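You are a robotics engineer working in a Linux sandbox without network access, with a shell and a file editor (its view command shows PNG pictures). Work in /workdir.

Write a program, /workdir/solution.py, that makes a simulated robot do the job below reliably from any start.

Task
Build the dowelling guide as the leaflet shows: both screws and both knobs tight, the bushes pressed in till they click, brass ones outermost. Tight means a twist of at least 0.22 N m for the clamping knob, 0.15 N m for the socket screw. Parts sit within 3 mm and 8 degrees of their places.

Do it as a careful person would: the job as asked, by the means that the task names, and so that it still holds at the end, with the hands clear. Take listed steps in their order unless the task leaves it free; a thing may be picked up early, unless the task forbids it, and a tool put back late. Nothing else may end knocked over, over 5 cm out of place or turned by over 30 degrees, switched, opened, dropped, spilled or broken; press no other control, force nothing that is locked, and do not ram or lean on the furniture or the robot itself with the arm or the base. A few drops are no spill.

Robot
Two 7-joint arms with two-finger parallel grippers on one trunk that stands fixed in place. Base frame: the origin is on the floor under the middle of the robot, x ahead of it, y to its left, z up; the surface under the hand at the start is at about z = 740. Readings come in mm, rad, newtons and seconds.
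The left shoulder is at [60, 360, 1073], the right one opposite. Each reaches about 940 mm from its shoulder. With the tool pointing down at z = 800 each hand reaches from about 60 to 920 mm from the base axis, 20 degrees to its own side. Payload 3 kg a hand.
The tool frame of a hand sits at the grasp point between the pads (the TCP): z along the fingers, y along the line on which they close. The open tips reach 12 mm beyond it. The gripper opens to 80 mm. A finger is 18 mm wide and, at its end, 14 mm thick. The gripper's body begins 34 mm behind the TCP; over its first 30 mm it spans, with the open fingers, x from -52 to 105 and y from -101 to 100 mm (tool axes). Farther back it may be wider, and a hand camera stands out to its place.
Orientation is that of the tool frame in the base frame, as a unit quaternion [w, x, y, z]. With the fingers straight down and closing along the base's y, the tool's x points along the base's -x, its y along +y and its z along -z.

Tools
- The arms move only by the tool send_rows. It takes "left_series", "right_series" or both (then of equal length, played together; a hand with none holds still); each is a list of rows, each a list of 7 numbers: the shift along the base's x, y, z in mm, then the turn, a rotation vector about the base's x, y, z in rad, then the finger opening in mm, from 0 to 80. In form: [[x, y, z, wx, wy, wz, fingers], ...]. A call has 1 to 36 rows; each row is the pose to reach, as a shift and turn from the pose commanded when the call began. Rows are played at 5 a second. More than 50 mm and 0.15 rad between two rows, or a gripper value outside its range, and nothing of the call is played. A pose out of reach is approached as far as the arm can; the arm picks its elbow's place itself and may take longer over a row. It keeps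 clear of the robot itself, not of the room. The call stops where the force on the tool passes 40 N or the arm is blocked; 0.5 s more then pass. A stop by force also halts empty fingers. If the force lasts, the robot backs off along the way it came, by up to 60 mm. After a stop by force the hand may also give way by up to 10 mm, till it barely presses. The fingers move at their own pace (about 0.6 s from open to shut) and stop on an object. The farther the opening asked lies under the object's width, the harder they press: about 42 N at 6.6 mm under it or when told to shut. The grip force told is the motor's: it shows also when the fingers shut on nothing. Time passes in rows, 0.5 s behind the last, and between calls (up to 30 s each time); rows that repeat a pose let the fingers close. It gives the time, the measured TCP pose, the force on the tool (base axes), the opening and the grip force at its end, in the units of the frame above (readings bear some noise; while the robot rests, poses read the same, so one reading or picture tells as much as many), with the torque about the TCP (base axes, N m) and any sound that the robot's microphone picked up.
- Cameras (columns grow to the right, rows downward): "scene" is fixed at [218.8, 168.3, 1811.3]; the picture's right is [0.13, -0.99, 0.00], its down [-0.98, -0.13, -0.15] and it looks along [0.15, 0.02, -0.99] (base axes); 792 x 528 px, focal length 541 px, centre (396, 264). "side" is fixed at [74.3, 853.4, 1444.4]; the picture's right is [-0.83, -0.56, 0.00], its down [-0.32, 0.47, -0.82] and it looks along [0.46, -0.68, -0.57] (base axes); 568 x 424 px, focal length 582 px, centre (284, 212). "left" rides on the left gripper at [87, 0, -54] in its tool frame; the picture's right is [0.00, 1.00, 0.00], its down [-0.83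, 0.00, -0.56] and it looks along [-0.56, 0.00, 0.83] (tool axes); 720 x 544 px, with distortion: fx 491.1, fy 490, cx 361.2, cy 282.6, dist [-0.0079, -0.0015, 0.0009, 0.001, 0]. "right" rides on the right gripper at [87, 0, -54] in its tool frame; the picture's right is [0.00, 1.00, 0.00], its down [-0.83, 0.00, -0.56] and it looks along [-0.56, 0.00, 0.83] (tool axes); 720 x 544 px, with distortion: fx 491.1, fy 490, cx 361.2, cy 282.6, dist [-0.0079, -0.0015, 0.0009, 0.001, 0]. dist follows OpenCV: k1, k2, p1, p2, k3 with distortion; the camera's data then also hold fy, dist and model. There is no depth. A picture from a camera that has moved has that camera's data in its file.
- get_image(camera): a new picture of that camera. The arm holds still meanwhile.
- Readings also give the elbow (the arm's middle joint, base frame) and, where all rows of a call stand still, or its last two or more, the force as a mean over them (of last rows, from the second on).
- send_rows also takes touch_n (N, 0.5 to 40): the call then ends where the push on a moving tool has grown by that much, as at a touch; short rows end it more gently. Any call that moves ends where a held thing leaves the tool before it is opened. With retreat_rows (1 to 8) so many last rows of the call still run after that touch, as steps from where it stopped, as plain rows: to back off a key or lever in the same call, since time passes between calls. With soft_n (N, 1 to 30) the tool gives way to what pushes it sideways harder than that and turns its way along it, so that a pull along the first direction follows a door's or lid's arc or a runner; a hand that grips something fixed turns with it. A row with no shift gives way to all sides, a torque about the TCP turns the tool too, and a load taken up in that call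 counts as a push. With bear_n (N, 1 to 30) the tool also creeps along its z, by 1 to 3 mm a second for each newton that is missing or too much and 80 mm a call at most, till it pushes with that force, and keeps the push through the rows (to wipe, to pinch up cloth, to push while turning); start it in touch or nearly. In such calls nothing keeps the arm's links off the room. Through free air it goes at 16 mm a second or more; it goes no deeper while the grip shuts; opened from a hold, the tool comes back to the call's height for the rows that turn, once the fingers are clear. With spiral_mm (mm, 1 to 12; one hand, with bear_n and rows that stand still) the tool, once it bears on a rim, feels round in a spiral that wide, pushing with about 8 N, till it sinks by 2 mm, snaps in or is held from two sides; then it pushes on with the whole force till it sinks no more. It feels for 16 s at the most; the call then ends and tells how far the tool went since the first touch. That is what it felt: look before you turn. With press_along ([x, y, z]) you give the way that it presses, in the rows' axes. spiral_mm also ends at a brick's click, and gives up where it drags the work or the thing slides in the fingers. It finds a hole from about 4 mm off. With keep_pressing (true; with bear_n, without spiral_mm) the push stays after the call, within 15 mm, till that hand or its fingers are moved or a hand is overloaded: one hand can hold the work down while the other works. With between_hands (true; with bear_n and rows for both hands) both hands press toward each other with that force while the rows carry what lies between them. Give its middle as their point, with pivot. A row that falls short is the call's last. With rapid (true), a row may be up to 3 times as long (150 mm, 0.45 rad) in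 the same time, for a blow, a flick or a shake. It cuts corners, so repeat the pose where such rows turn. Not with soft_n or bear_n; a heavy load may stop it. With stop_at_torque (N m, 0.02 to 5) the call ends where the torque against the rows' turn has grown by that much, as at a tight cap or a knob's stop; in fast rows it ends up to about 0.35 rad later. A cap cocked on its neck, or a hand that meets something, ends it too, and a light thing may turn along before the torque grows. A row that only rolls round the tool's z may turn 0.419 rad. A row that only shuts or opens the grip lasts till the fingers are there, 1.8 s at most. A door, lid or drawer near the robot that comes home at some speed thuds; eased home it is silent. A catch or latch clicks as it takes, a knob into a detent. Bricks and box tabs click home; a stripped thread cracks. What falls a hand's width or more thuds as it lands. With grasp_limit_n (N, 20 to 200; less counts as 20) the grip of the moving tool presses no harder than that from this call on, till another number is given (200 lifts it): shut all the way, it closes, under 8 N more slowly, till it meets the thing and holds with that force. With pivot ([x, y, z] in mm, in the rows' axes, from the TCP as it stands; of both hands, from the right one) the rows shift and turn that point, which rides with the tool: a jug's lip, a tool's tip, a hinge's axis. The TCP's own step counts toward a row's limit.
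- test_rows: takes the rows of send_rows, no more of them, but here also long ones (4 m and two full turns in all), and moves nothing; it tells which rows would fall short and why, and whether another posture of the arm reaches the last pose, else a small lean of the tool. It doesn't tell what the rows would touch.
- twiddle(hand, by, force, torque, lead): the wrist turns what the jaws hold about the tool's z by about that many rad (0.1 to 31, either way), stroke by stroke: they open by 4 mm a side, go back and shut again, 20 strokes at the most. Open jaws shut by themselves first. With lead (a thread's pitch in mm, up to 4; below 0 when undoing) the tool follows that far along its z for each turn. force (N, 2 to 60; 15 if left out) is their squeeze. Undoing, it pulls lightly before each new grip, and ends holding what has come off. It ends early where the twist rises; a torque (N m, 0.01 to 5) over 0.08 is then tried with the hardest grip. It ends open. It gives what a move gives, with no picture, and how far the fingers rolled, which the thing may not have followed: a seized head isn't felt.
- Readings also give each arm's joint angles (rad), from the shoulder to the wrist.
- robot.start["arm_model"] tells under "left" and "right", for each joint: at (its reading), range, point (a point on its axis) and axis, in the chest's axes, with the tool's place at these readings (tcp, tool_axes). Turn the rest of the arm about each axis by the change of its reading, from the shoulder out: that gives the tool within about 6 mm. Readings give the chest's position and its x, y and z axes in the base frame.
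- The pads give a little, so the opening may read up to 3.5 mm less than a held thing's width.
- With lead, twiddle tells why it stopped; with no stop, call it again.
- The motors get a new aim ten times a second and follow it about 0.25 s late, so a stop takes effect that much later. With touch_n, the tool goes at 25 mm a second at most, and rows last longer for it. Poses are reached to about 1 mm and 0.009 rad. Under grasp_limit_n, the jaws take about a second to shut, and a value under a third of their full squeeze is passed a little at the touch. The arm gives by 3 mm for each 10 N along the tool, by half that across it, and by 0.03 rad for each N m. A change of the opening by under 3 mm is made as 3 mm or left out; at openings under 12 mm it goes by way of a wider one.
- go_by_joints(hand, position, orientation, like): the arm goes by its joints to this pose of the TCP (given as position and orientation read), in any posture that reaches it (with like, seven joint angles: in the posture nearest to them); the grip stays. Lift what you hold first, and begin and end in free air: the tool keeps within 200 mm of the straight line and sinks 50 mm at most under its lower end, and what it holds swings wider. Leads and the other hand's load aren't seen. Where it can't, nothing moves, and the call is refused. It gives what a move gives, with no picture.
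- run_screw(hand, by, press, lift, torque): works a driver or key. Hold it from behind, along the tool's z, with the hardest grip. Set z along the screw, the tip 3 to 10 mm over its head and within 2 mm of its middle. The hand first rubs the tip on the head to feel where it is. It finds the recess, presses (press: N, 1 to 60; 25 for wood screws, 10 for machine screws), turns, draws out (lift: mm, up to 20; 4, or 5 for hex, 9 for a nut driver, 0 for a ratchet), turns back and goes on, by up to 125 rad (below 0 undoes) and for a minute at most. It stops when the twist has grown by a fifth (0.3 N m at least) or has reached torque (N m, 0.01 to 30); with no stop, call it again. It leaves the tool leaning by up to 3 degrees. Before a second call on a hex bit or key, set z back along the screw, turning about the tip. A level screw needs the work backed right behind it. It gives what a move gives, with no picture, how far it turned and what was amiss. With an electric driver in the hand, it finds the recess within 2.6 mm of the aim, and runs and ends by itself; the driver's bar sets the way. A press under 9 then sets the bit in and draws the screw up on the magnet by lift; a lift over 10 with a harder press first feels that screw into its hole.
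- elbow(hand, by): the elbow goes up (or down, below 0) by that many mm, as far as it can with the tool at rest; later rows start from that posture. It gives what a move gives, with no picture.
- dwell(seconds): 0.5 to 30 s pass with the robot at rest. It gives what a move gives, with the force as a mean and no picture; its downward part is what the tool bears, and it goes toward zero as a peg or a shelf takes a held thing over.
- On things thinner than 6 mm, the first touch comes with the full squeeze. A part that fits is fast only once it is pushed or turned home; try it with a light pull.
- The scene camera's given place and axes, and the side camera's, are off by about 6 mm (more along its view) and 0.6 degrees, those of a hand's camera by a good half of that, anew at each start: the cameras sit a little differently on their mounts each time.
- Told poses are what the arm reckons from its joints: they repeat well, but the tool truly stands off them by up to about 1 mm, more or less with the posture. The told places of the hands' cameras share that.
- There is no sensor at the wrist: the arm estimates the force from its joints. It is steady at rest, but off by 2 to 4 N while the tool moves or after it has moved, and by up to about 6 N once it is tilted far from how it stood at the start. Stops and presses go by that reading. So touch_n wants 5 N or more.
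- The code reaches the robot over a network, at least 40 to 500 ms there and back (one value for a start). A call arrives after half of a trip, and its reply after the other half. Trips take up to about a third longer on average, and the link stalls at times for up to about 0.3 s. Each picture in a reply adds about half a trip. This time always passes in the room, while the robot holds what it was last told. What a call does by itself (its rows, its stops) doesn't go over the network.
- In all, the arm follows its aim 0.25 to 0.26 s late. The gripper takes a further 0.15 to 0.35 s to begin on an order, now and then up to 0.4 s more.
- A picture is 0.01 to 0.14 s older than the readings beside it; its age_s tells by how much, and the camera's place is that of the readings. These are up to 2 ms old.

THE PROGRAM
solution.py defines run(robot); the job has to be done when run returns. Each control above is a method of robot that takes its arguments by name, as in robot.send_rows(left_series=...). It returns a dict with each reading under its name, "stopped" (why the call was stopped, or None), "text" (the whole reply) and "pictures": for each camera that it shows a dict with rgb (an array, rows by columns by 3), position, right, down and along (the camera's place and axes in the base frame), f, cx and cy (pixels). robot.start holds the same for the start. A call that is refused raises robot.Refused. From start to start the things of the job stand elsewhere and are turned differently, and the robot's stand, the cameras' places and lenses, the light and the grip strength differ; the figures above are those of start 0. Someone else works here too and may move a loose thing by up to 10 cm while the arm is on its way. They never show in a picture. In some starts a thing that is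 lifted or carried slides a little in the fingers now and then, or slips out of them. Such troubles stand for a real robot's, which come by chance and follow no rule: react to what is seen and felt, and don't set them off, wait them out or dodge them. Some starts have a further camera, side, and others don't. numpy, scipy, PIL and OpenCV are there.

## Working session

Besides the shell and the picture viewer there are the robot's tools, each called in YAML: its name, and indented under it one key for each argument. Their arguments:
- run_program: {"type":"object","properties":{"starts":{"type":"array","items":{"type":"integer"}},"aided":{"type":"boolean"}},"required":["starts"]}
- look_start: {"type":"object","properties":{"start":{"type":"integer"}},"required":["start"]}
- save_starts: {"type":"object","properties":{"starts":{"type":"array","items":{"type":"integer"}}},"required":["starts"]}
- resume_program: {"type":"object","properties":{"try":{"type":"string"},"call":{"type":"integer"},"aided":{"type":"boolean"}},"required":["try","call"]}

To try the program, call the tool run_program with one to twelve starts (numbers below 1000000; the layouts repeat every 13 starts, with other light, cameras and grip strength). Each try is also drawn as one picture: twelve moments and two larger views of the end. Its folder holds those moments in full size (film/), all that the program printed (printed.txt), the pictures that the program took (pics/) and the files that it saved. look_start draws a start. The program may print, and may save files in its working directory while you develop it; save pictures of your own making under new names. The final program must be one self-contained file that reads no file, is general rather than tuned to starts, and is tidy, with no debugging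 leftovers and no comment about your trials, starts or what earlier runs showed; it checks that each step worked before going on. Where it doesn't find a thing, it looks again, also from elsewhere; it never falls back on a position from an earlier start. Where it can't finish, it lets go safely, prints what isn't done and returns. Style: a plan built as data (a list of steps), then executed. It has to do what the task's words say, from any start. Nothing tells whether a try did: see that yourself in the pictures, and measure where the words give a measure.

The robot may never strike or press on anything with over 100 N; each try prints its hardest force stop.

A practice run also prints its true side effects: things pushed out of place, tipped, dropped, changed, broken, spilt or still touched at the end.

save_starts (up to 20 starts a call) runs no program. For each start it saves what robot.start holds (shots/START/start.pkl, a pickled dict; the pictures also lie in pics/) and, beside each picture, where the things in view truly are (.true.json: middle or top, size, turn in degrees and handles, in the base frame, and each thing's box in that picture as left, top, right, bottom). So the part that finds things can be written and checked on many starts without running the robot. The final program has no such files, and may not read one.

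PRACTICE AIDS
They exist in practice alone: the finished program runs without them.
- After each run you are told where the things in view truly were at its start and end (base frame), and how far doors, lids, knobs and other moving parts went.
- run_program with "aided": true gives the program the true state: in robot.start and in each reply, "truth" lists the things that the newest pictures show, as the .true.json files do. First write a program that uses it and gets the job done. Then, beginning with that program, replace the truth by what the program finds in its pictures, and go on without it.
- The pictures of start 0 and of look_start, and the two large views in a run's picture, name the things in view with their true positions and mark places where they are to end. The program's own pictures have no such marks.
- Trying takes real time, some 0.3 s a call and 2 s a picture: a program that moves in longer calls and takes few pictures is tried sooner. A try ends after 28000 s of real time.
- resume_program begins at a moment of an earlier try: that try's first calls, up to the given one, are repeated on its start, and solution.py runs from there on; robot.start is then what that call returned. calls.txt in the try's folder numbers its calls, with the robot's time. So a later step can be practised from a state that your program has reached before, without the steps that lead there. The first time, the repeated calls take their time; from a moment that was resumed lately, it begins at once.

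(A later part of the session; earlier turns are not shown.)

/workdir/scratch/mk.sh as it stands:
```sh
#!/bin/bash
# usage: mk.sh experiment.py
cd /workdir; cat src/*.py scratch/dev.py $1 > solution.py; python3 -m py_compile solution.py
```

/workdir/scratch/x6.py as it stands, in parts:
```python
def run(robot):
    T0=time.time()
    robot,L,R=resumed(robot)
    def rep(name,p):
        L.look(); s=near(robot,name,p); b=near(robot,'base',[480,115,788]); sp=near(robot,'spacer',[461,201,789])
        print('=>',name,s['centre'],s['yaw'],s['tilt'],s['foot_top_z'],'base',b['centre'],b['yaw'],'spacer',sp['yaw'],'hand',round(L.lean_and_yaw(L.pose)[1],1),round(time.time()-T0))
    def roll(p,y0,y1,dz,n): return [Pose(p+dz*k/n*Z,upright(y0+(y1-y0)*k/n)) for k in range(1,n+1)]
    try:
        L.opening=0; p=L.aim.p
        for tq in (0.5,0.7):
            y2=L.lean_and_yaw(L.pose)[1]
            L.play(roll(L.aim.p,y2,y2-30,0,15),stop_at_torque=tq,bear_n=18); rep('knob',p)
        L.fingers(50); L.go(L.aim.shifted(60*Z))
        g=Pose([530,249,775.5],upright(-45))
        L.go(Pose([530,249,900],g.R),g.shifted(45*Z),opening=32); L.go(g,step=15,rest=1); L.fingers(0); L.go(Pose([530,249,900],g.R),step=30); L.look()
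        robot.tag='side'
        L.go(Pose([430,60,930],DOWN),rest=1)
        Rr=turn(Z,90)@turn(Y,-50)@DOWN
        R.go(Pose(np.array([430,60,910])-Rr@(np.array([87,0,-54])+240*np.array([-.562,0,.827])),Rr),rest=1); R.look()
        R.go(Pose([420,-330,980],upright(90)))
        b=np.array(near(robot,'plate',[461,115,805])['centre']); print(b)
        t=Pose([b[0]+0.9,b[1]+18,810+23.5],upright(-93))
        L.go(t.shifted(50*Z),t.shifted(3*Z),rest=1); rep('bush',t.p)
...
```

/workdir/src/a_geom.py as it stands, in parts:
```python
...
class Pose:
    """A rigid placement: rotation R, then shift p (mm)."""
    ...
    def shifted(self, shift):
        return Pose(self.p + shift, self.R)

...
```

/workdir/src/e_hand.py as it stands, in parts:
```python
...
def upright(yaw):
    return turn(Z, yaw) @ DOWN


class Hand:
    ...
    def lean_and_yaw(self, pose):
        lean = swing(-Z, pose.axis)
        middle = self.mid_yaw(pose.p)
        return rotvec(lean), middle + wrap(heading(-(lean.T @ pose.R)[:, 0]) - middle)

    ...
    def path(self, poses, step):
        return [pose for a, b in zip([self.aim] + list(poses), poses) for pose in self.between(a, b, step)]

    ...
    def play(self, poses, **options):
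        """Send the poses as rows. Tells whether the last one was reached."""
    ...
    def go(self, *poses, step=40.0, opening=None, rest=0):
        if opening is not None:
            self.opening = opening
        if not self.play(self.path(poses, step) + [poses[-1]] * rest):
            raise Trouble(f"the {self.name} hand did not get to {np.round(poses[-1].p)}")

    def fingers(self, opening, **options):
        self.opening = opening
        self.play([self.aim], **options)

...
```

```bash
cd /workdir; python3 - <<'E'
s=open('scratch/x6.py').read()
a=s.index("        L.opening=0; p=L.aim.p"); b=s.index("        L.fingers(50); L.go(L.aim.shifted(60*Z))")
s=s[:a]+"""        L.opening=0; p=L.aim.p; robot.verbose=False
        y2=L.lean_and_yaw(L.pose)[1]
        L.play(roll(L.aim.p,y2,y2+60,0,15)); rep('knob',p); y2+=60
        p=p-5*Z; L.play([Pose(p,upright(y2))])
        for k in range(1,34):
            L.play([Pose(p,upright(y2-3*k))]*2)
            print('step',3*k,round(y2-L.lean_and_yaw(L.pose)[1],1),L.readings['left_torque'],L.force,L.width,[l for l in L.readings['text'].split('\\n') if 'sound' in l])
            if k%4==0: rep('knob',p)
        robot.verbose=True
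"""+s[b:]
s=s.replace("g=Pose([530,249,775.5],upright(-45))","g=Pose([530,249,775.5],upright(45))").replace("L.go(g,step=15,rest=1)","L.play(L.path([g],6),touch_n=8)")
open('scratch/x6.py','w').write(s)
E
scratch/mk.sh scratch/x6.py
```

```text
(no output)
```

resume_program:
  try: "012_start0"
  call: 129
  aided: true

```text
start 0: the program ran to its end; ended at 281 s after 47 calls; force stops 5, the hardest at 48 N; side effects: none; picture: runs/014_start0/film.png
truly, at the start (base frame, mm): dowelling guide base middle [481.0, 115.0, 788.0], turned -90.0 degrees; aluminium stop bar middle [576.0, 126.0, 761.0], turned -86.0 degrees; blue guide plate middle [382.0, 115.0, 757.0], turned -90.0 degrees; spacer block middle [345.0, 270.0, 763.0], turned -128.0 degrees; wide washer middle [492.0, 300.0, 767.0], turned -90.0 degrees; spacer block middle [620.0, -22.0, 754.0], turned 90.0 degrees; wide washer middle [548.0, 300.0, 767.0], turned -90.0 degrees; clamping knob middle [423.0, 313.0, 765.0], turned 9.0 degrees; socket screw middle [627.0, 123.0, 746.0], turned 168.0 degrees; clamping knob middle [286.0, 197.0, 765.0], turned -164.0 degrees; socket screw middle [332.0, -100.0, 757.0], turned -105.0 degrees; brass bush middle [265.0, 75.0, 753.0], turned -3.0 degrees; steel bush middle [263.0, -12.0, 753.0], turned 12.0 degrees; steel bush middle [530.0, 249.0, 762.0], turned 71.0 degrees; brass bush middle [324.0, -6.0, 762.0], turned -56.0 degrees; t-handle hex key middle [582.0, -75.0, 810.0], turned -90.0 degrees
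truly, at the end (base frame, mm): dowelling guide base middle [472.0, 113.0, 788.0], turned -97.0 degrees; aluminium stop bar middle [576.0, 125.0, 761.0], turned -86.0 degrees; blue guide plate middle [452.0, 115.0, 805.0], turned -98.0 degrees; spacer block middle [463.0, 201.0, 789.0], turned 168.0 degrees; wide washer middle [464.0, 201.0, 811.0], turned 171.0 degrees; spacer block middle [441.0, 30.0, 789.0], turned -6.0 degrees; wide washer middle [441.0, 30.0, 811.0], turned 170.0 degrees; clamping knob middle [464.0, 201.0, 825.0], turned -117.0 degrees; socket screw middle [627.0, 123.0, 746.0], turned 168.0 degrees; clamping knob middle [286.0, 196.0, 765.0], turned -164.0 degrees; socket screw middle [332.0, -101.0, 757.0], turned -105.0 degrees; brass bush middle [265.0, 75.0, 753.0], turned -3.0 degrees; steel bush middle [263.0, -12.0, 753.0], turned 12.0 degrees; steel bush middle [530.0, 248.0, 762.0], turned 71.0 degrees; brass bush middle [324.0, -7.0, 762.0], turned -56.0 degrees; parts board middle [440.0, 114.0, 747.0], turned -90.0 degrees
] base [478.0, 116.0, 788.0] -93.0 spacer 173.0 hand 75.3 65
step 27 26.6 [-0.12, 0.21, 0.03] [-4.  12.  32.6] 36.5 []
step 30 27.5 [0.02, 0.17, -0.01] [ 0.6  0.8 -0.4] 36.5 []
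step 33 33.0 [0.15, 0.36, -0.04] [ 3.3  7.1 14.1] 36.5 []
step 36 35.4 [0.15, 0.38, 0.05] [ 8.8  9.9 21.7] 36.5 []
=> knob [464.0, 202.0, 825.0] -56.0 0 [812.0, 838.0] base [478.0, 115.0, 788.0] -94.0 spacer 172.0 hand 63.8 85
step 39 39.2 [0.3, 0.06, 0.08] [ 6.3 12.7 32.3] 36.5 []
step 42 40.7 [0.07, 0.34, -0.04] [0.7 1.5 1.3] 36.5 []
step 45 44.5 [-0.17, 0.31, -0.03] [-0.9  6.2 14.2] 36.5 []
step 48 47.8 [-0.12, 0.06, 0.07] [ 0.6  8.7 22. ] 36.5 []
=> knob [464.0, 202.0, 825.0] -69.0 0 [812.0, 838.0] base [478.0, 115.0, 788.0] -93.0 spacer 172.0 hand 51.3 105
step 51 50.8 [-0.06, 0.24, 0.27] [ 3.2 10.9 30.4] 36.5 []
step 54 53.1 [0.2, 0.03, -0.17] [-1.   1.5  3.6] 36.5 []
step 57 56.1 [-0.03, 0.19, 0.18] [-3.6  3.3 15.6] 36.5 []
step 60 59.3 [0.29, 0.12, 0.36] [-2.5  3.4 14.4] 36.5 []
=> knob [463.0, 202.0, 825.0] -80.0 0 [812.0, 838.0] base [478.0, 115.0, 788.0] -93.0 spacer 173.0 hand 39.9 126
step 63 62.4 [0.24, 0.25, 0.24] [-2.2  4.9 23.7] 36.5 []
step 66 65.3 [-0.3, 0.31, 0.39] [-2.1  5.3 23.2] 36.5 []
step 69 68.3 [-0.57, 0.14, 0.38] [-2.7  6.9 25. ] 36.5 []
step 72 71.3 [-0.45, 0.31, 0.46] [-1.6  5.6 23.3] 36.5 []
=> knob [464.0, 202.0, 825.0] -92.0 0 [812.0, 838.0] base [478.0, 115.0, 788.0] -93.0 spacer 172.0 hand 27.9 147
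step 75 74.2 [0.52, -0.01, 0.56] [-2.5  5.  22.6] 36.5 []
step 78 77.1 [0.49, 0.36, 0.86] [-0.2  5.7 23. ] 36.5 []
step 81 80.2 [0.85, 0.17, 0.85] [ 0.4  4.  18. ] 36.5 []
step 84 83.3 [0.5, 0.24, 0.63] [-1.4  3.  20.5] 36.5 []
=> knob [464.0, 201.0, 825.0] -103.0 0 [812.0, 838.0] base [478.0, 114.0, 788.0] -94.0 spacer 172.0 hand 15.9 171
step 87 86.1 [-0.81, 0.33, 0.53] [-2.9  6.  22.3] 36.5 []
step 90 88.9 [-0.68, 0.21, 0.76] [-1.8  5.1 21. ] 36.5 []
step 93 91.8 [-0.34, 0.51, 0.63] [-1.2  2.7 22.7] 36.5 []
step 96 94.7 [0.92, -0.29, 0.81] [-1.8  0.7 18. ] 36.6 []
=> knob [464.0, 201.0, 825.0] -114.0 0 [812.0, 838.0] base [476.0, 114.0, 788.0] -95.0 spacer 171.0 hand 4.5 196
step 99 98.0 [0.72, -0.17, 0.85] [-0.2  0.8 18.1] 36.6 []
   #46 279.6 send_ro l  p[463.1, 200.9, 837.9] F[-0.7, -0.1, -0.2] T[0.03, 0.07, -0.04] w49.6/0.1 ['stops so far: 5, the hardest at 48 N']
   #47 280.6 send_ro l  p[460.8, 201.6, 890.3] F[-0.6, 0.1, -0.5] T[-0.13, 0.03, -0.14] w49.6/0.0 ['stops so far: 5, the hardest at 48 N']
the left hand did not get to [462. 202. 894.]
```

```bash
cd /workdir; grep "^step\|=> knob" runs/014_start0/printed.txt | cut -c1-150
```

```text
=> knob [462.0, 202.0, 825.0] -22.0 0 [812.0, 838.0] base [477.0, 115.0, 788.0] -93.0 spacer 173.0 hand 99.1 21
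step 3 2.7 [0.1, 0.36, -0.01] [-7.5  3.  24.6] 36.5 []
step 6 5.9 [-0.3, 0.15, -0.02] [-0.6  2.7  1.9] 36.5 []
step 9 8.7 [-0.09, 0.39, -0.06] [ 2.4  4.4 11. ] 36.5 []
step 12 12.1 [0.1, 0.22, 0.05] [ 2.3  6.3 21.4] 36.5 []
=> knob [463.0, 202.0, 825.0] -34.0 0 [812.0, 838.0] base [478.0, 115.0, 788.0] -93.0 spacer 172.0 hand 87.1 44
step 15 14.7 [0.04, 0.12, 0.02] [ 0.7  7.1 34.2] 36.5 []
step 18 15.5 [0.01, 0.29, -0.03] [-1.4  0.9  0.8] 36.5 []
step 21 21.1 [-0.1, 0.27, 0.03] [-2.7  9.5 11.9] 36.5 []
step 24 23.9 [-0.05, 0.03, 0.01] [-2.8 11.1 24.1] 36.5 []
=> knob [463.0, 203.0, 825.0] -45.0 0 [812.0, 838.0] base [478.0, 116.0, 788.0] -93.0 spacer 173.0 hand 75.3 65
step 27 26.6 [-0.12, 0.21, 0.03] [-4.  12.  32.6] 36.5 []
step 30 27.5 [0.02, 0.17, -0.01] [ 0.6  0.8 -0.4] 36.5 []
step 33 33.0 [0.15, 0.36, -0.04] [ 3.3  7.1 14.1] 36.5 []
step 36 35.4 [0.15, 0.38, 0.05] [ 8.8  9.9 21.7] 36.5 []
=> knob [464.0, 202.0, 825.0] -56.0 0 [812.0, 838.0] base [478.0, 115.0, 788.0] -94.0 spacer 172.0 hand 63.8 85
step 39 39.2 [0.3, 0.06, 0.08] [ 6.3 12.7 32.3] 36.5 []
step 42 40.7 [0.07, 0.34, -0.04] [0.7 1.5 1.3] 36.5 []
step 45 44.5 [-0.17, 0.31, -0.03] [-0.9  6.2 14.2] 36.5 []
step 48 47.8 [-0.12, 0.06, 0.07] [ 0.6  8.7 22. ] 36.5 []
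=> knob [464.0, 202.0, 825.0] -69.0 0 [812.0, 838.0] base [478.0, 115.0, 788.0] -93.0 spacer 172.0 hand 51.3 105
step 51 50.8 [-0.06, 0.24, 0.27] [ 3.2 10.9 30.4] 36.5 []
step 54 53.1 [0.2, 0.03, -0.17] [-1.   1.5  3.6] 36.5 []
step 57 56.1 [-0.03, 0.19, 0.18] [-3.6  3.3 15.6] 36.5 []
step 60 59.3 [0.29, 0.12, 0.36] [-2.5  3.4 14.4] 36.5 []
=> knob [463.0, 202.0, 825.0] -80.0 0 [812.0, 838.0] base [478.0, 115.0, 788.0] -93.0 spacer 173.0 hand 39.9 126
step 63 62.4 [0.24, 0.25, 0.24] [-2.2  4.9 23.7] 36.5 []
step 66 65.3 [-0.3, 0.31, 0.39] [-2.1  5.3 23.2] 36.5 []
step 69 68.3 [-0.57, 0.14, 0.38] [-2.7  6.9 25. ] 36.5 []
step 72 71.3 [-0.45, 0.31, 0.46] [-1.6  5.6 23.3] 36.5 []
=> knob [464.0, 202.0, 825.0] -92.0 0 [812.0, 838.0] base [478.0, 115.0, 788.0] -93.0 spacer 172.0 hand 27.9 147
step 75 74.2 [0.52, -0.01, 0.56] [-2.5  5.  22.6] 36.5 []
step 78 77.1 [0.49, 0.36, 0.86] [-0.2  5.7 23. ] 36.5 []
step 81 80.2 [0.85, 0.17, 0.85] [ 0.4  4.  18. ] 36.5 []
step 84 83.3 [0.5, 0.24, 0.63] [-1.4  3.  20.5] 36.5 []
=> knob [464.0, 201.0, 825.0] -103.0 0 [812.0, 838.0] base [478.0, 114.0, 788.0] -94.0 spacer 172.0 hand 15.9 171
step 87 86.1 [-0.81, 0.33, 0.53] [-2.9  6.  22.3] 36.5 []
step 90 88.9 [-0.68, 0.21, 0.76] [-1.8  5.1 21. ] 36.5 []
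step 93 91.8 [-0.34, 0.51, 0.63] [-1.2  2.7 22.7] 36.5 []
step 96 94.7 [0.92, -0.29, 0.81] [-1.8  0.7 18. ] 36.6 []
=> knob [464.0, 201.0, 825.0] -114.0 0 [812.0, 838.0] base [476.0, 114.0, 788.0] -95.0 spacer 171.0 hand 4.5 196
step 99 98.0 [0.72, -0.17, 0.85] [-0.2  0.8 18.1] 36.6 []
```

```bash
cd /workdir; ls; ls src scratch runs; wc -l src/*.py scratch/*.py; cat src/a_geom.py src/b_view.py
```

```text
__pycache__
pics
runs
scratch
shots
solution.py
src
start0
runs:
002_start10
003_start0
004_start0
005_start0
006_start0
007_start0
008_start0
009_start0
010_start0
011_start0
012_start0
013_start0
014_start0

scratch:
base0.py
dev.py
lv.py
m1.png
m2.png
mk.sh
mont.py
mount0L.npy
mount0L1.npy
t1.py
t2.py
v0.py
x1.py
x2.py
x3.py
x4.py
x5.py
x6.py

src:
a_geom.py
b_view.py
c_shape.py
e_hand.py
   78 src/a_geom.py
   67 src/b_view.py
   82 src/c_shape.py
   98 src/e_hand.py
   48 scratch/base0.py
   41 scratch/dev.py
   15 scratch/lv.py
   13 scratch/mont.py
   21 scratch/t1.py
   36 scratch/t2.py
   28 scratch/v0.py
   31 scratch/x1.py
   20 scratch/x2.py
   26 scratch/x3.py
   17 scratch/x4.py
   33 scratch/x5.py
   36 scratch/x6.py
  690 total
import cv2
import numpy as np
from scipy.optimize import least_squares
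from scipy.spatial.transform import Rotation

X, Y, Z = np.eye(3)


# ---------------------------------------------------------------- geometry

def unit(v):
    v = np.asarray(v, float)
    return v / np.maximum(np.linalg.norm(v, axis=-1, keepdims=True), 1e-9)


def rot(vector):
    return cv2.Rodrigues(np.asarray(vector, float))[0]


def rotvec(matrix):
    return Rotation.from_matrix(matrix).as_rotvec()


def turn(axis, degrees):
    return rot(unit(axis) * np.radians(degrees))


def angle(a, b):
    """Degrees between two directions."""
    return float(np.degrees(np.arccos(np.clip(unit(a) @ unit(b), -1, 1))))


def swing(a, b):
    """The shortest rotation that takes direction a to direction b."""
    axis = np.cross(a, b)
    if np.linalg.norm(axis) < 1e-6:
        axis = np.cross(a, X if abs(unit(a)[0]) < 0.9 else Y)
    return turn(axis, angle(a, b))


def heading(v):
    return float(np.degrees(np.arctan2(v[1], v[0])))


def wrap(degrees, period=360.0):
    return (degrees + period / 2) % period - period / 2


class Pose:
    """A rigid placement: rotation R, then shift p (mm)."""

    def __init__(self, p=(0, 0, 0), R=None):
        self.p = np.array(p, float)
        self.R = np.eye(3) if R is None else np.array(R, float)

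    def __call__(self, points):
        return np.asarray(points, float) @ self.R.T + self.p

    def __matmul__(self, other):
        return Pose(self(other.p), self.R @ other.R)

    def inv(self):
        return Pose(-self.R.T @ self.p, self.R.T)

    def shifted(self, shift):
        return Pose(self.p + shift, self.R)

    def turned(self, R, about=None):
        about = self.p if about is None else np.asarray(about, float)
        return Pose(about + R @ (self.p - about), R @ self.R)

    @property
    def axis(self):
        return self.R[:, 2]

    @property
    def yaw(self):
        return heading(self.R[:, 0])


# ---------------------------------------------------------------- pictures

class View:
    """A picture with its camera. `mount` (shift, rotation in the camera's axes) corrects the told place."""

    def __init__(self, picture, mount=np.zeros(6)):
        self.rgb = np.asarray(picture["rgb"])
        self.height, self.width = self.rgb.shape[:2]
        self.focal = np.array([picture["f"], picture.get("fy", picture["f"])], float)
        self.centre = np.array([picture["cx"], picture["cy"]], float)
        self.dist = np.array(picture.get("dist", np.zeros(5)), float)
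        u, _, vt = np.linalg.svd(np.column_stack([picture[k] for k in ("right", "down", "along")]))
        self.told = Pose(picture["position"], u @ vt)
        self.remount(mount)
        self.tone = cv2.GaussianBlur((self.rgb.astype(np.float32) / 255) ** 1.5, (0, 0), 0.6)

    def remount(self, mount):
        self.pose = self.told @ Pose(mount[:3], rot(mount[3:]))

    def depth(self, points):
        return (np.asarray(points, float) - self.pose.p) @ self.pose.axis

    def project(self, points):
        local = (np.asarray(points, float) - self.pose.p) @ self.pose.R
        x, y = (local[..., k] / np.maximum(local[..., 2], 1.0) for k in (0, 1))
        k1, k2, p1, p2, k3 = self.dist
        r2 = np.minimum(x * x + y * y, 2.0)
        radial = 1 + r2 * (k1 + r2 * (k2 + r2 * k3))
        bent = np.stack([x * radial + 2 * p1 * x * y + p2 * (r2 + 2 * x * x),
                         y * radial + 2 * p2 * x * y + p1 * (r2 + 2 * y * y)], -1)
        return bent * self.focal + self.centre

    def rays(self, pixels):
        flat = (np.asarray(pixels, float).reshape(-1, 1, 2) - self.centre) / self.focal
        flat = cv2.undistortPoints(flat, np.eye(3), self.dist).reshape(-1, 2)
        return unit(np.column_stack([flat, np.ones(len(flat))]) @ self.pose.R.T)

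    def on_level(self, pixels, z):
        """Where the pixels' rays meet the level z."""
        rays = self.rays(pixels)
        return self.pose.p + rays * ((z - self.pose.p[2]) / rays[:, 2:])

    def shows(self, pixels, margin=3):
        return ((pixels >= margin) & (pixels < (self.width - margin, self.height - margin))).all(-1)

    def sample(self, image, pixels):
        pixels = np.asarray(pixels, np.float32)
        return cv2.remap(image, pixels[..., 0], pixels[..., 1], cv2.INTER_LINEAR, borderMode=cv2.BORDER_REPLICATE)

    def edges_near(self, pixels, normals, reach):
        """Along each normal: the offset (px) and the contrast of the clearest edge, nearer ones preferred."""
        steps = np.arange(-reach - 1.5, reach + 1.6, 0.5)
        along = normals[:, ::-1] * (1, -1)
        line = pixels[:, None] + normals[:, None] * steps[:, None]
        profile = sum(self.sample(self.tone, line + k * along[:, None]) for k in (-1.2, 0, 1.2)) / 3
        slope = np.linalg.norm(profile[:, 4:] - profile[:, :-4], axis=2)
        level = np.log(profile + 0.04)
        contrast = np.linalg.norm(level[:, 5:-1] - level[:, 1:-5], axis=2)
        contrast *= (slope[:, 1:-1] >= slope[:, :-2]) & (slope[:, 1:-1] > slope[:, 2:])
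        steps = steps[3:-3]
        merit = np.sqrt(contrast) * np.exp(-0.5 * (steps / (0.8 * reach)) ** 2)
        rows, best = np.arange(len(pixels)), merit.argmax(1)
        before, top, after = (slope[rows, best + k] for k in range(3))
        fine = 0.25 * (before - after) / np.minimum(before - 2 * top + after, -1e-6)
        return steps[best] + np.clip(fine, -0.25, 0.25), contrast[rows, best]
```

```bash
cd /workdir; cat src/c_shape.py src/e_hand.py scratch/dev.py scratch/mk.sh scratch/v0.py scratch/lv.py
```

```text
# ---------------------------------------------------------------- shapes

def circle(radius, x=0.0, y=0.0):
    a = np.linspace(0, 2 * np.pi, 72, endpoint=False)
    return np.column_stack([x + radius * np.cos(a), y + radius * np.sin(a)])


def oblong(length, width, x=0.0, y=0.0):
    return np.array([[1, 1], [-1, 1], [-1, -1], [1, -1]]) * (length / 2, width / 2) + (x, y)


class Prism:
    """An outline (counter-clockwise) with holes, drawn out from level low to level high."""
    CELL = 0.2

    def __init__(self, outline, low, high, holes=(), drawn=True):
        self.outline, self.low, self.high, self.holes, self.drawn = outline, low, high, holes, drawn
        self.corner = outline.min(0) - 1
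        self.mask = np.zeros(np.ceil((outline.max(0) + 1 - self.corner) / self.CELL).astype(int)[::-1], np.uint8)
        for value, ring in [(1, outline)] + [(0, hole) for hole in holes]:
            cv2.fillPoly(self.mask, [np.round((ring - self.corner) / self.CELL).astype(np.int32)], value)

    def contains(self, points):
        cell = np.round((points[..., :2] - self.corner) / self.CELL).astype(int)
        ix, iy = (np.clip(cell[..., k], 0, self.mask.shape[1 - k] - 1) for k in (0, 1))
        return (self.mask[iy, ix] > 0) & (points[..., 2] > self.low) & (points[..., 2] < self.high)

    def rims(self, spacing):
        """Points on the upper and lower rims: place, tangent, and the normals of the two faces that meet."""
        for ring, is_hole in [(self.outline, False)] + [(hole[::-1], True) for hole in self.holes]:
            closed = np.vstack([ring, ring[:1]])
            run = np.r_[0, np.cumsum(np.linalg.norm(np.diff(closed, axis=0), axis=1))]
            count = max(20, int(run[-1] / spacing))
            at = (np.arange(count) + 0.5) * run[-1] / count
            xy = np.column_stack([np.interp(at, run, closed[:, k]) for k in (0, 1)])
            tangent = np.pad(unit(np.diff(closed, axis=0))[np.searchsorted(run, at) - 1], ((0, 0), (0, 1)))
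            for level, up in ((self.high, 1), (self.low, -1)):
                yield (np.column_stack([xy, np.full(count, level)]), tangent, np.cross(tangent, Z),
                       np.tile(up * Z, (count, 1)), np.full(count, is_hole))

    def uprights(self, eye, spacing):
        """Points on the upright lines that show from eye: outlines against the background, and corners."""
        sides = np.roll(self.outline, -1, 0) - self.outline
        offset = eye[:2] - self.outline
        facing = sides[:, 1] * offset[:, 0] - sides[:, 0] * offset[:, 1] > 0
        before = np.roll(facing, 1)
        corners = self.outline[facing | before if len(sides) == 4 else facing != before]
        count = max(1, int((self.high - self.low) / spacing))
        levels = self.low + (np.arange(count) + 0.5) * (self.high - self.low) / count
        return np.column_stack([np.repeat(corners, count, 0), np.tile(levels, len(corners))])


class Shape:
    """A solid made of prisms, which can tell the edges that show from a viewpoint."""
    MARCH = np.array([0.8, 1.3, 2, 3, 4, 5.5, 7, 9, 11, 13.5, 16, 19, 22, 26, 30, 35, 41, 48, 56, 65])

    def __init__(self, prisms, spacing=1.5):
        self.prisms, self.spacing = prisms, spacing
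        rims = [rim for prism in prisms if prism.drawn for rim in prism.rims(spacing)]
        point, tangent, side, cap, hole = (np.concatenate(column) for column in zip(*rims))
        flush = self.contains(point + 0.4 * side - 0.4 * cap) | (self.contains(point - 0.4 * side + 0.4 * cap)
                                                                 & ~self.contains(point + 0.4 * side + 0.4 * cap))
        self.rims = [column[~flush] for column in (point, tangent, side, cap, hole)]

    def contains(self, points):
        return np.any([prism.contains(points) for prism in self.prisms], axis=0)

    def hides(self, points, eye):
        return self.contains(points[:, None] + unit(eye - points)[:, None] * self.MARCH[:, None]).any(1)

    def edges(self, eye):
        point, tangent, side, cap, hole = self.rims
        sight = unit(eye - point)
        cap_shows = (sight * cap).sum(1) > 0.05
        keep = cap_shows | (((sight * side).sum(1) > 0.05) & ~hole)
        keep &= ~self.hides(point + 0.3 * side + 0.3 * cap, eye)
        upright = np.vstack([prism.uprights(eye, self.spacing) for prism in self.prisms if prism.drawn])
        aside = 0.45 * unit(np.cross(eye - upright, Z))
        upright = upright[~(self.hides(upright + aside, eye) & self.hides(upright - aside, eye))]
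        return np.vstack([point[keep], upright]), np.vstack([tangent[keep], np.tile(Z, (len(upright), 1))])


# ---------------------------------------------------------------- hands

DOWN = np.diag([-1.0, 1.0, -1.0])   # fingers down, camera on the robot's side
TIP = 12.0                          # the finger tips reach this far beyond the TCP


class Trouble(Exception):
    """A step did not go as planned."""


def upright(yaw):
    return turn(Z, yaw) @ DOWN


class Hand:
    """One arm with its gripper and camera."""

    def __init__(self, robot, readings, name):
        self.robot, self.readings, self.name = robot, readings, name
        self.side = 1 if name == "left" else -1
        self.shoulder = np.add(readings["chest position"], robot.start["arm_model"][name]["point"][0])
        self.mount = np.zeros(6)
        self.aim = self.pose
        self.opening = self.width

    @property
    def pose(self):
        w, x, y, z = self.readings[self.name + "_orientation"]
        return Pose(self.readings[self.name + "_position"], Rotation.from_quat([x, y, z, w]).as_matrix())

    @property
    def width(self):
        return float(self.readings[self.name + "_grip_width"])

    @property
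    def force(self):
        return np.array(self.readings[self.name + "_force"], float)

    def mid_yaw(self, p):
        """The yaw at which the last joint stands in the middle of its range."""
        return heading(p - self.shoulder) - 45 * self.side

    def lean_and_yaw(self, pose):
        lean = swing(-Z, pose.axis)
        middle = self.mid_yaw(pose.p)
        return rotvec(lean), middle + wrap(heading(-(lean.T @ pose.R)[:, 0]) - middle)

    def between(self, a, b, step):
        """Poses from a to b, turning the way that the wrist allows."""
        (lean_a, yaw_a), (lean_b, yaw_b) = self.lean_and_yaw(a), self.lean_and_yaw(b)
        if np.linalg.norm(rotvec(b.R @ a.R.T)) < 0.3:
            yaw_b = yaw_a + wrap(yaw_b - yaw_a)
        sweep = np.hypot(np.linalg.norm(lean_b - lean_a), np.radians(yaw_b - yaw_a))
        count = max(1, int(np.ceil(max(np.linalg.norm(b.p - a.p) / step, sweep / 0.135))))
        return [Pose(a.p + t * (b.p - a.p), rot(lean_a + t * (lean_b - lean_a)) @ upright(yaw_a + t * (yaw_b - yaw_a)))
                for t in np.arange(1, count + 1) / count]

    def path(self, poses, step):
        return [pose for a, b in zip([self.aim] + list(poses), poses) for pose in self.between(a, b, step)]

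    def rows(self, poses):
        return [[float(v) for v in (*(pose.p - self.aim.p), *rotvec(pose.R @ self.aim.R.T), self.opening)]
                for pose in poses]

    def call(self, control, **arguments):
        reply = getattr(self.robot, control)(**arguments)
        self.readings.update(reply)
        return reply

    def play(self, poses, **options):
        """Send the poses as rows. Tells whether the last one was reached."""
        while poses:
            count = next((k for k, pose in enumerate(poses[:36])
                          if np.linalg.norm(rotvec(pose.R @ self.aim.R.T)) > 3.0), 36)
            part, poses = poses[:count], poses[count:]
            reply = self.call("send_rows", **{self.name + "_series": self.rows(part)}, **options)
            off = self.pose.inv() @ part[-1]
            astray = np.linalg.norm(off.p) > 4 or np.linalg.norm(rotvec(off.R)) > 0.04
            if reply["stopped"] or "out of reach" in reply["text"] or astray or "bear_n" in options:
                self.aim = self.pose
                return False
            self.aim = part[-1]
        return True

    def go(self, *poses, step=40.0, opening=None, rest=0):
        if opening is not None:
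            self.opening = opening
        if not self.play(self.path(poses, step) + [poses[-1]] * rest):
            raise Trouble(f"the {self.name} hand did not get to {np.round(poses[-1].p)}")

    def fingers(self, opening, **options):
        self.opening = opening
        self.play([self.aim], **options)

    def look(self):
        return View(self.robot.get_image(camera=self.name)["pictures"][self.name], self.mount)


# ---- development helpers
import pickle, time
np.set_printoptions(suppress=True, linewidth=200, precision=2)
class Spy:
    def __init__(s, robot, verbose=True):
        s.r=robot; s.start=robot.start; s.Refused=robot.Refused; s.log=[]; s.st=dict(robot.start); s.truth=robot.start.get('truth'); s.n=0; s.verbose=verbose; s.tag=''
        s.info={}
    def __getattr__(s,name):
        f=getattr(s.r,name)
        def g(**kw):
            r=f(**kw); s.n+=1
            if r.get('truth') is not None: s.truth=r['truth']
            if name=='get_image':
                pic=dict(r['pictures'][kw['camera']]); pic['png']=cv2.imencode('.png',pic.pop('rgb'))[1]
                s.log.append(dict(n=s.n,tag=s.tag,cam=kw['camera'],pic=pic,truth=r.get('truth'),info=dict(s.info),st={k:v for k,v in s.st.items() if k not in('pictures','text','truth','arm_model')}))
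                if s.verbose: print(f'   #{s.n} pic {len(s.log)-1} {kw["camera"]} {s.tag}')
                return r
            extra=[l for l in r['text'].split('\n') if not l.startswith(('t:','left_','right_','chest','left joints','right joints'))]
            if name=='test_rows':
                if s.verbose: print(f'   #{s.n} test',extra)
                return r
            s.st.update(r)
            hs=[kw['hand']] if 'hand' in kw else [h for h in('left','right') if h+'_series' in kw] or ['left','right']
            o={k:(round(v,2) if isinstance(v,float) else v) for k,v in kw.items() if not k.endswith('_series') and k!='hand'}
            for h in hs:
                if s.verbose: print(f"   #{s.n} {r['t']} {name[:7]} {h[0]} {o or ''} p{r[h+'_position']} F{r[h+'_force']} T{r[h+'_torque']} w{r[h+'_grip_width']}/{r[h+'_finger_force']}",extra or '')
            return r
        return g
    def save(s): pickle.dump(s.log,open('log.pkl','wb'))
    def things(s,*names):
        for t in s.truth or []:
            if any(n in t['name'] for n in names): print('      truth',t['name'],t['centre'],'yaw',t['yaw'],'tilt',t['tilt'],t['foot_top_z'],{k:v for k,v in t.items() if k not in('name','centre','yaw','tilt','foot_top_z','size','box')} or '')
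def resumed(robot):
    robot=Spy(robot); rd=dict(robot.start); rd.update(robot.dwell(seconds=0.5))
    robot.start=dict(robot.start); robot.start.setdefault('arm_model',{'left':{'point':[[60,360,0]]},'right':{'point':[[60,-360,0]]}})
    return robot,Hand(robot,rd,'left'),Hand(robot,rd,'right')
def near(robot,name,p):
    t=min((t for t in robot.truth if name in t['name']),key=lambda t:np.linalg.norm(np.subtract(t['centre'],p)))
    return t
#!/bin/bash
# usage: mk.sh experiment.py
cd /workdir; cat src/*.py scratch/dev.py $1 > solution.py; python3 -m py_compile solution.py
import sys; sys.path.insert(0,'/workdir/scratch')
from lv import *
for f in ('a_geom','b_view','c_shape'): exec(open(f'/workdir/src/{f}.py').read())
def match(shape,pose,v,reach):
    P,T=shape.edges(pose.inv()(v.pose.p))
    uv=v.project(pose(P)); t=v.project(pose(P+T))-uv
    ok=v.shows(uv)&(np.linalg.norm(t,axis=1)>0.25*v.focal[0]/v.depth(pose(P)))
    P,uv,t=P[ok],uv[ok],unit(t[ok]); n=t[:,::-1]*(1,-1)
    off,c=v.edges_near(uv,n,reach)
    return P,uv+n*off[:,None],n,c,off
def draw(v,shape,pose,s=3,pad=15,img=None):
    P,T=shape.edges(pose.inv()(v.pose.p)); uv=v.project(pose(P))
    lo=np.maximum(uv.min(0).astype(int)-pad,0); hi=np.minimum(uv.max(0).astype(int)+pad,(v.width,v.height))
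    im=cv2.resize(v.rgb[lo[1]:hi[1],lo[0]:hi[0]],None,fx=s,fy=s,interpolation=cv2.INTER_CUBIC)
    for q in ((uv-lo+0.5)*s-0.5): cv2.circle(im,(int(round(q[0]*16)),int(round(q[1]*16))),14,(0,255,0),-1,cv2.LINE_AA,4)
    return im
np.set_printoptions(suppress=True,linewidth=200,precision=3)
def ortho(v,c,half,z,s=8,grid=True):
    hx,hy=half if isinstance(half,tuple) else (half,half)
    gx,gy=np.meshgrid(np.arange(-hx*s,hx*s+1)/s,np.arange(-hy*s,hy*s+1)/s,indexing='ij')
    P=np.stack([c[0]-gx,c[1]-gy,np.full_like(gx,z)],-1)
    uv=v.project(P).astype(np.float32)
    im=cv2.remap(v.rgb,uv[...,0],uv[...,1],cv2.INTER_CUBIC)
    if grid:
        for i in range(-(hx//5)*5,hx+1,5):
            for j in range(-(hy//5)*5,hy+1,5):
                cv2.circle(im,(int((j+hy)*s),int((i+hx)*s)),2 if (i%10==0 and j%10==0) else 1,(255,0,0) if (i or j) else (0,255,0),-1)
    return im
import pickle,sys,cv2,numpy as np
def load(run): return pickle.load(open(f'/workdir/runs/{run}/log.pkl','rb'))
def sheet(ims,out,cols):
    h=max(i.shape[0] for i in ims); w=max(i.shape[1] for i in ims)
    rows=(len(ims)+cols-1)//cols
    M=np.zeros((rows*h,cols*w,3),np.uint8)
    for k,i in enumerate(ims):
        r,c=divmod(k,cols); M[r*h:r*h+i.shape[0],c*w:c*w+i.shape[1]]=i
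    cv2.imwrite(out,M[:,:,::-1])
def load(run):
    import glob
    L=pickle.load(open(glob.glob(f'/workdir/runs/{run}*/log.pkl')[0],'rb'))
    for l in L:
        if 'png' in l['pic']: l['pic']['rgb']=cv2.imdecode(l['pic'].pop('png'),1)
    return L
```

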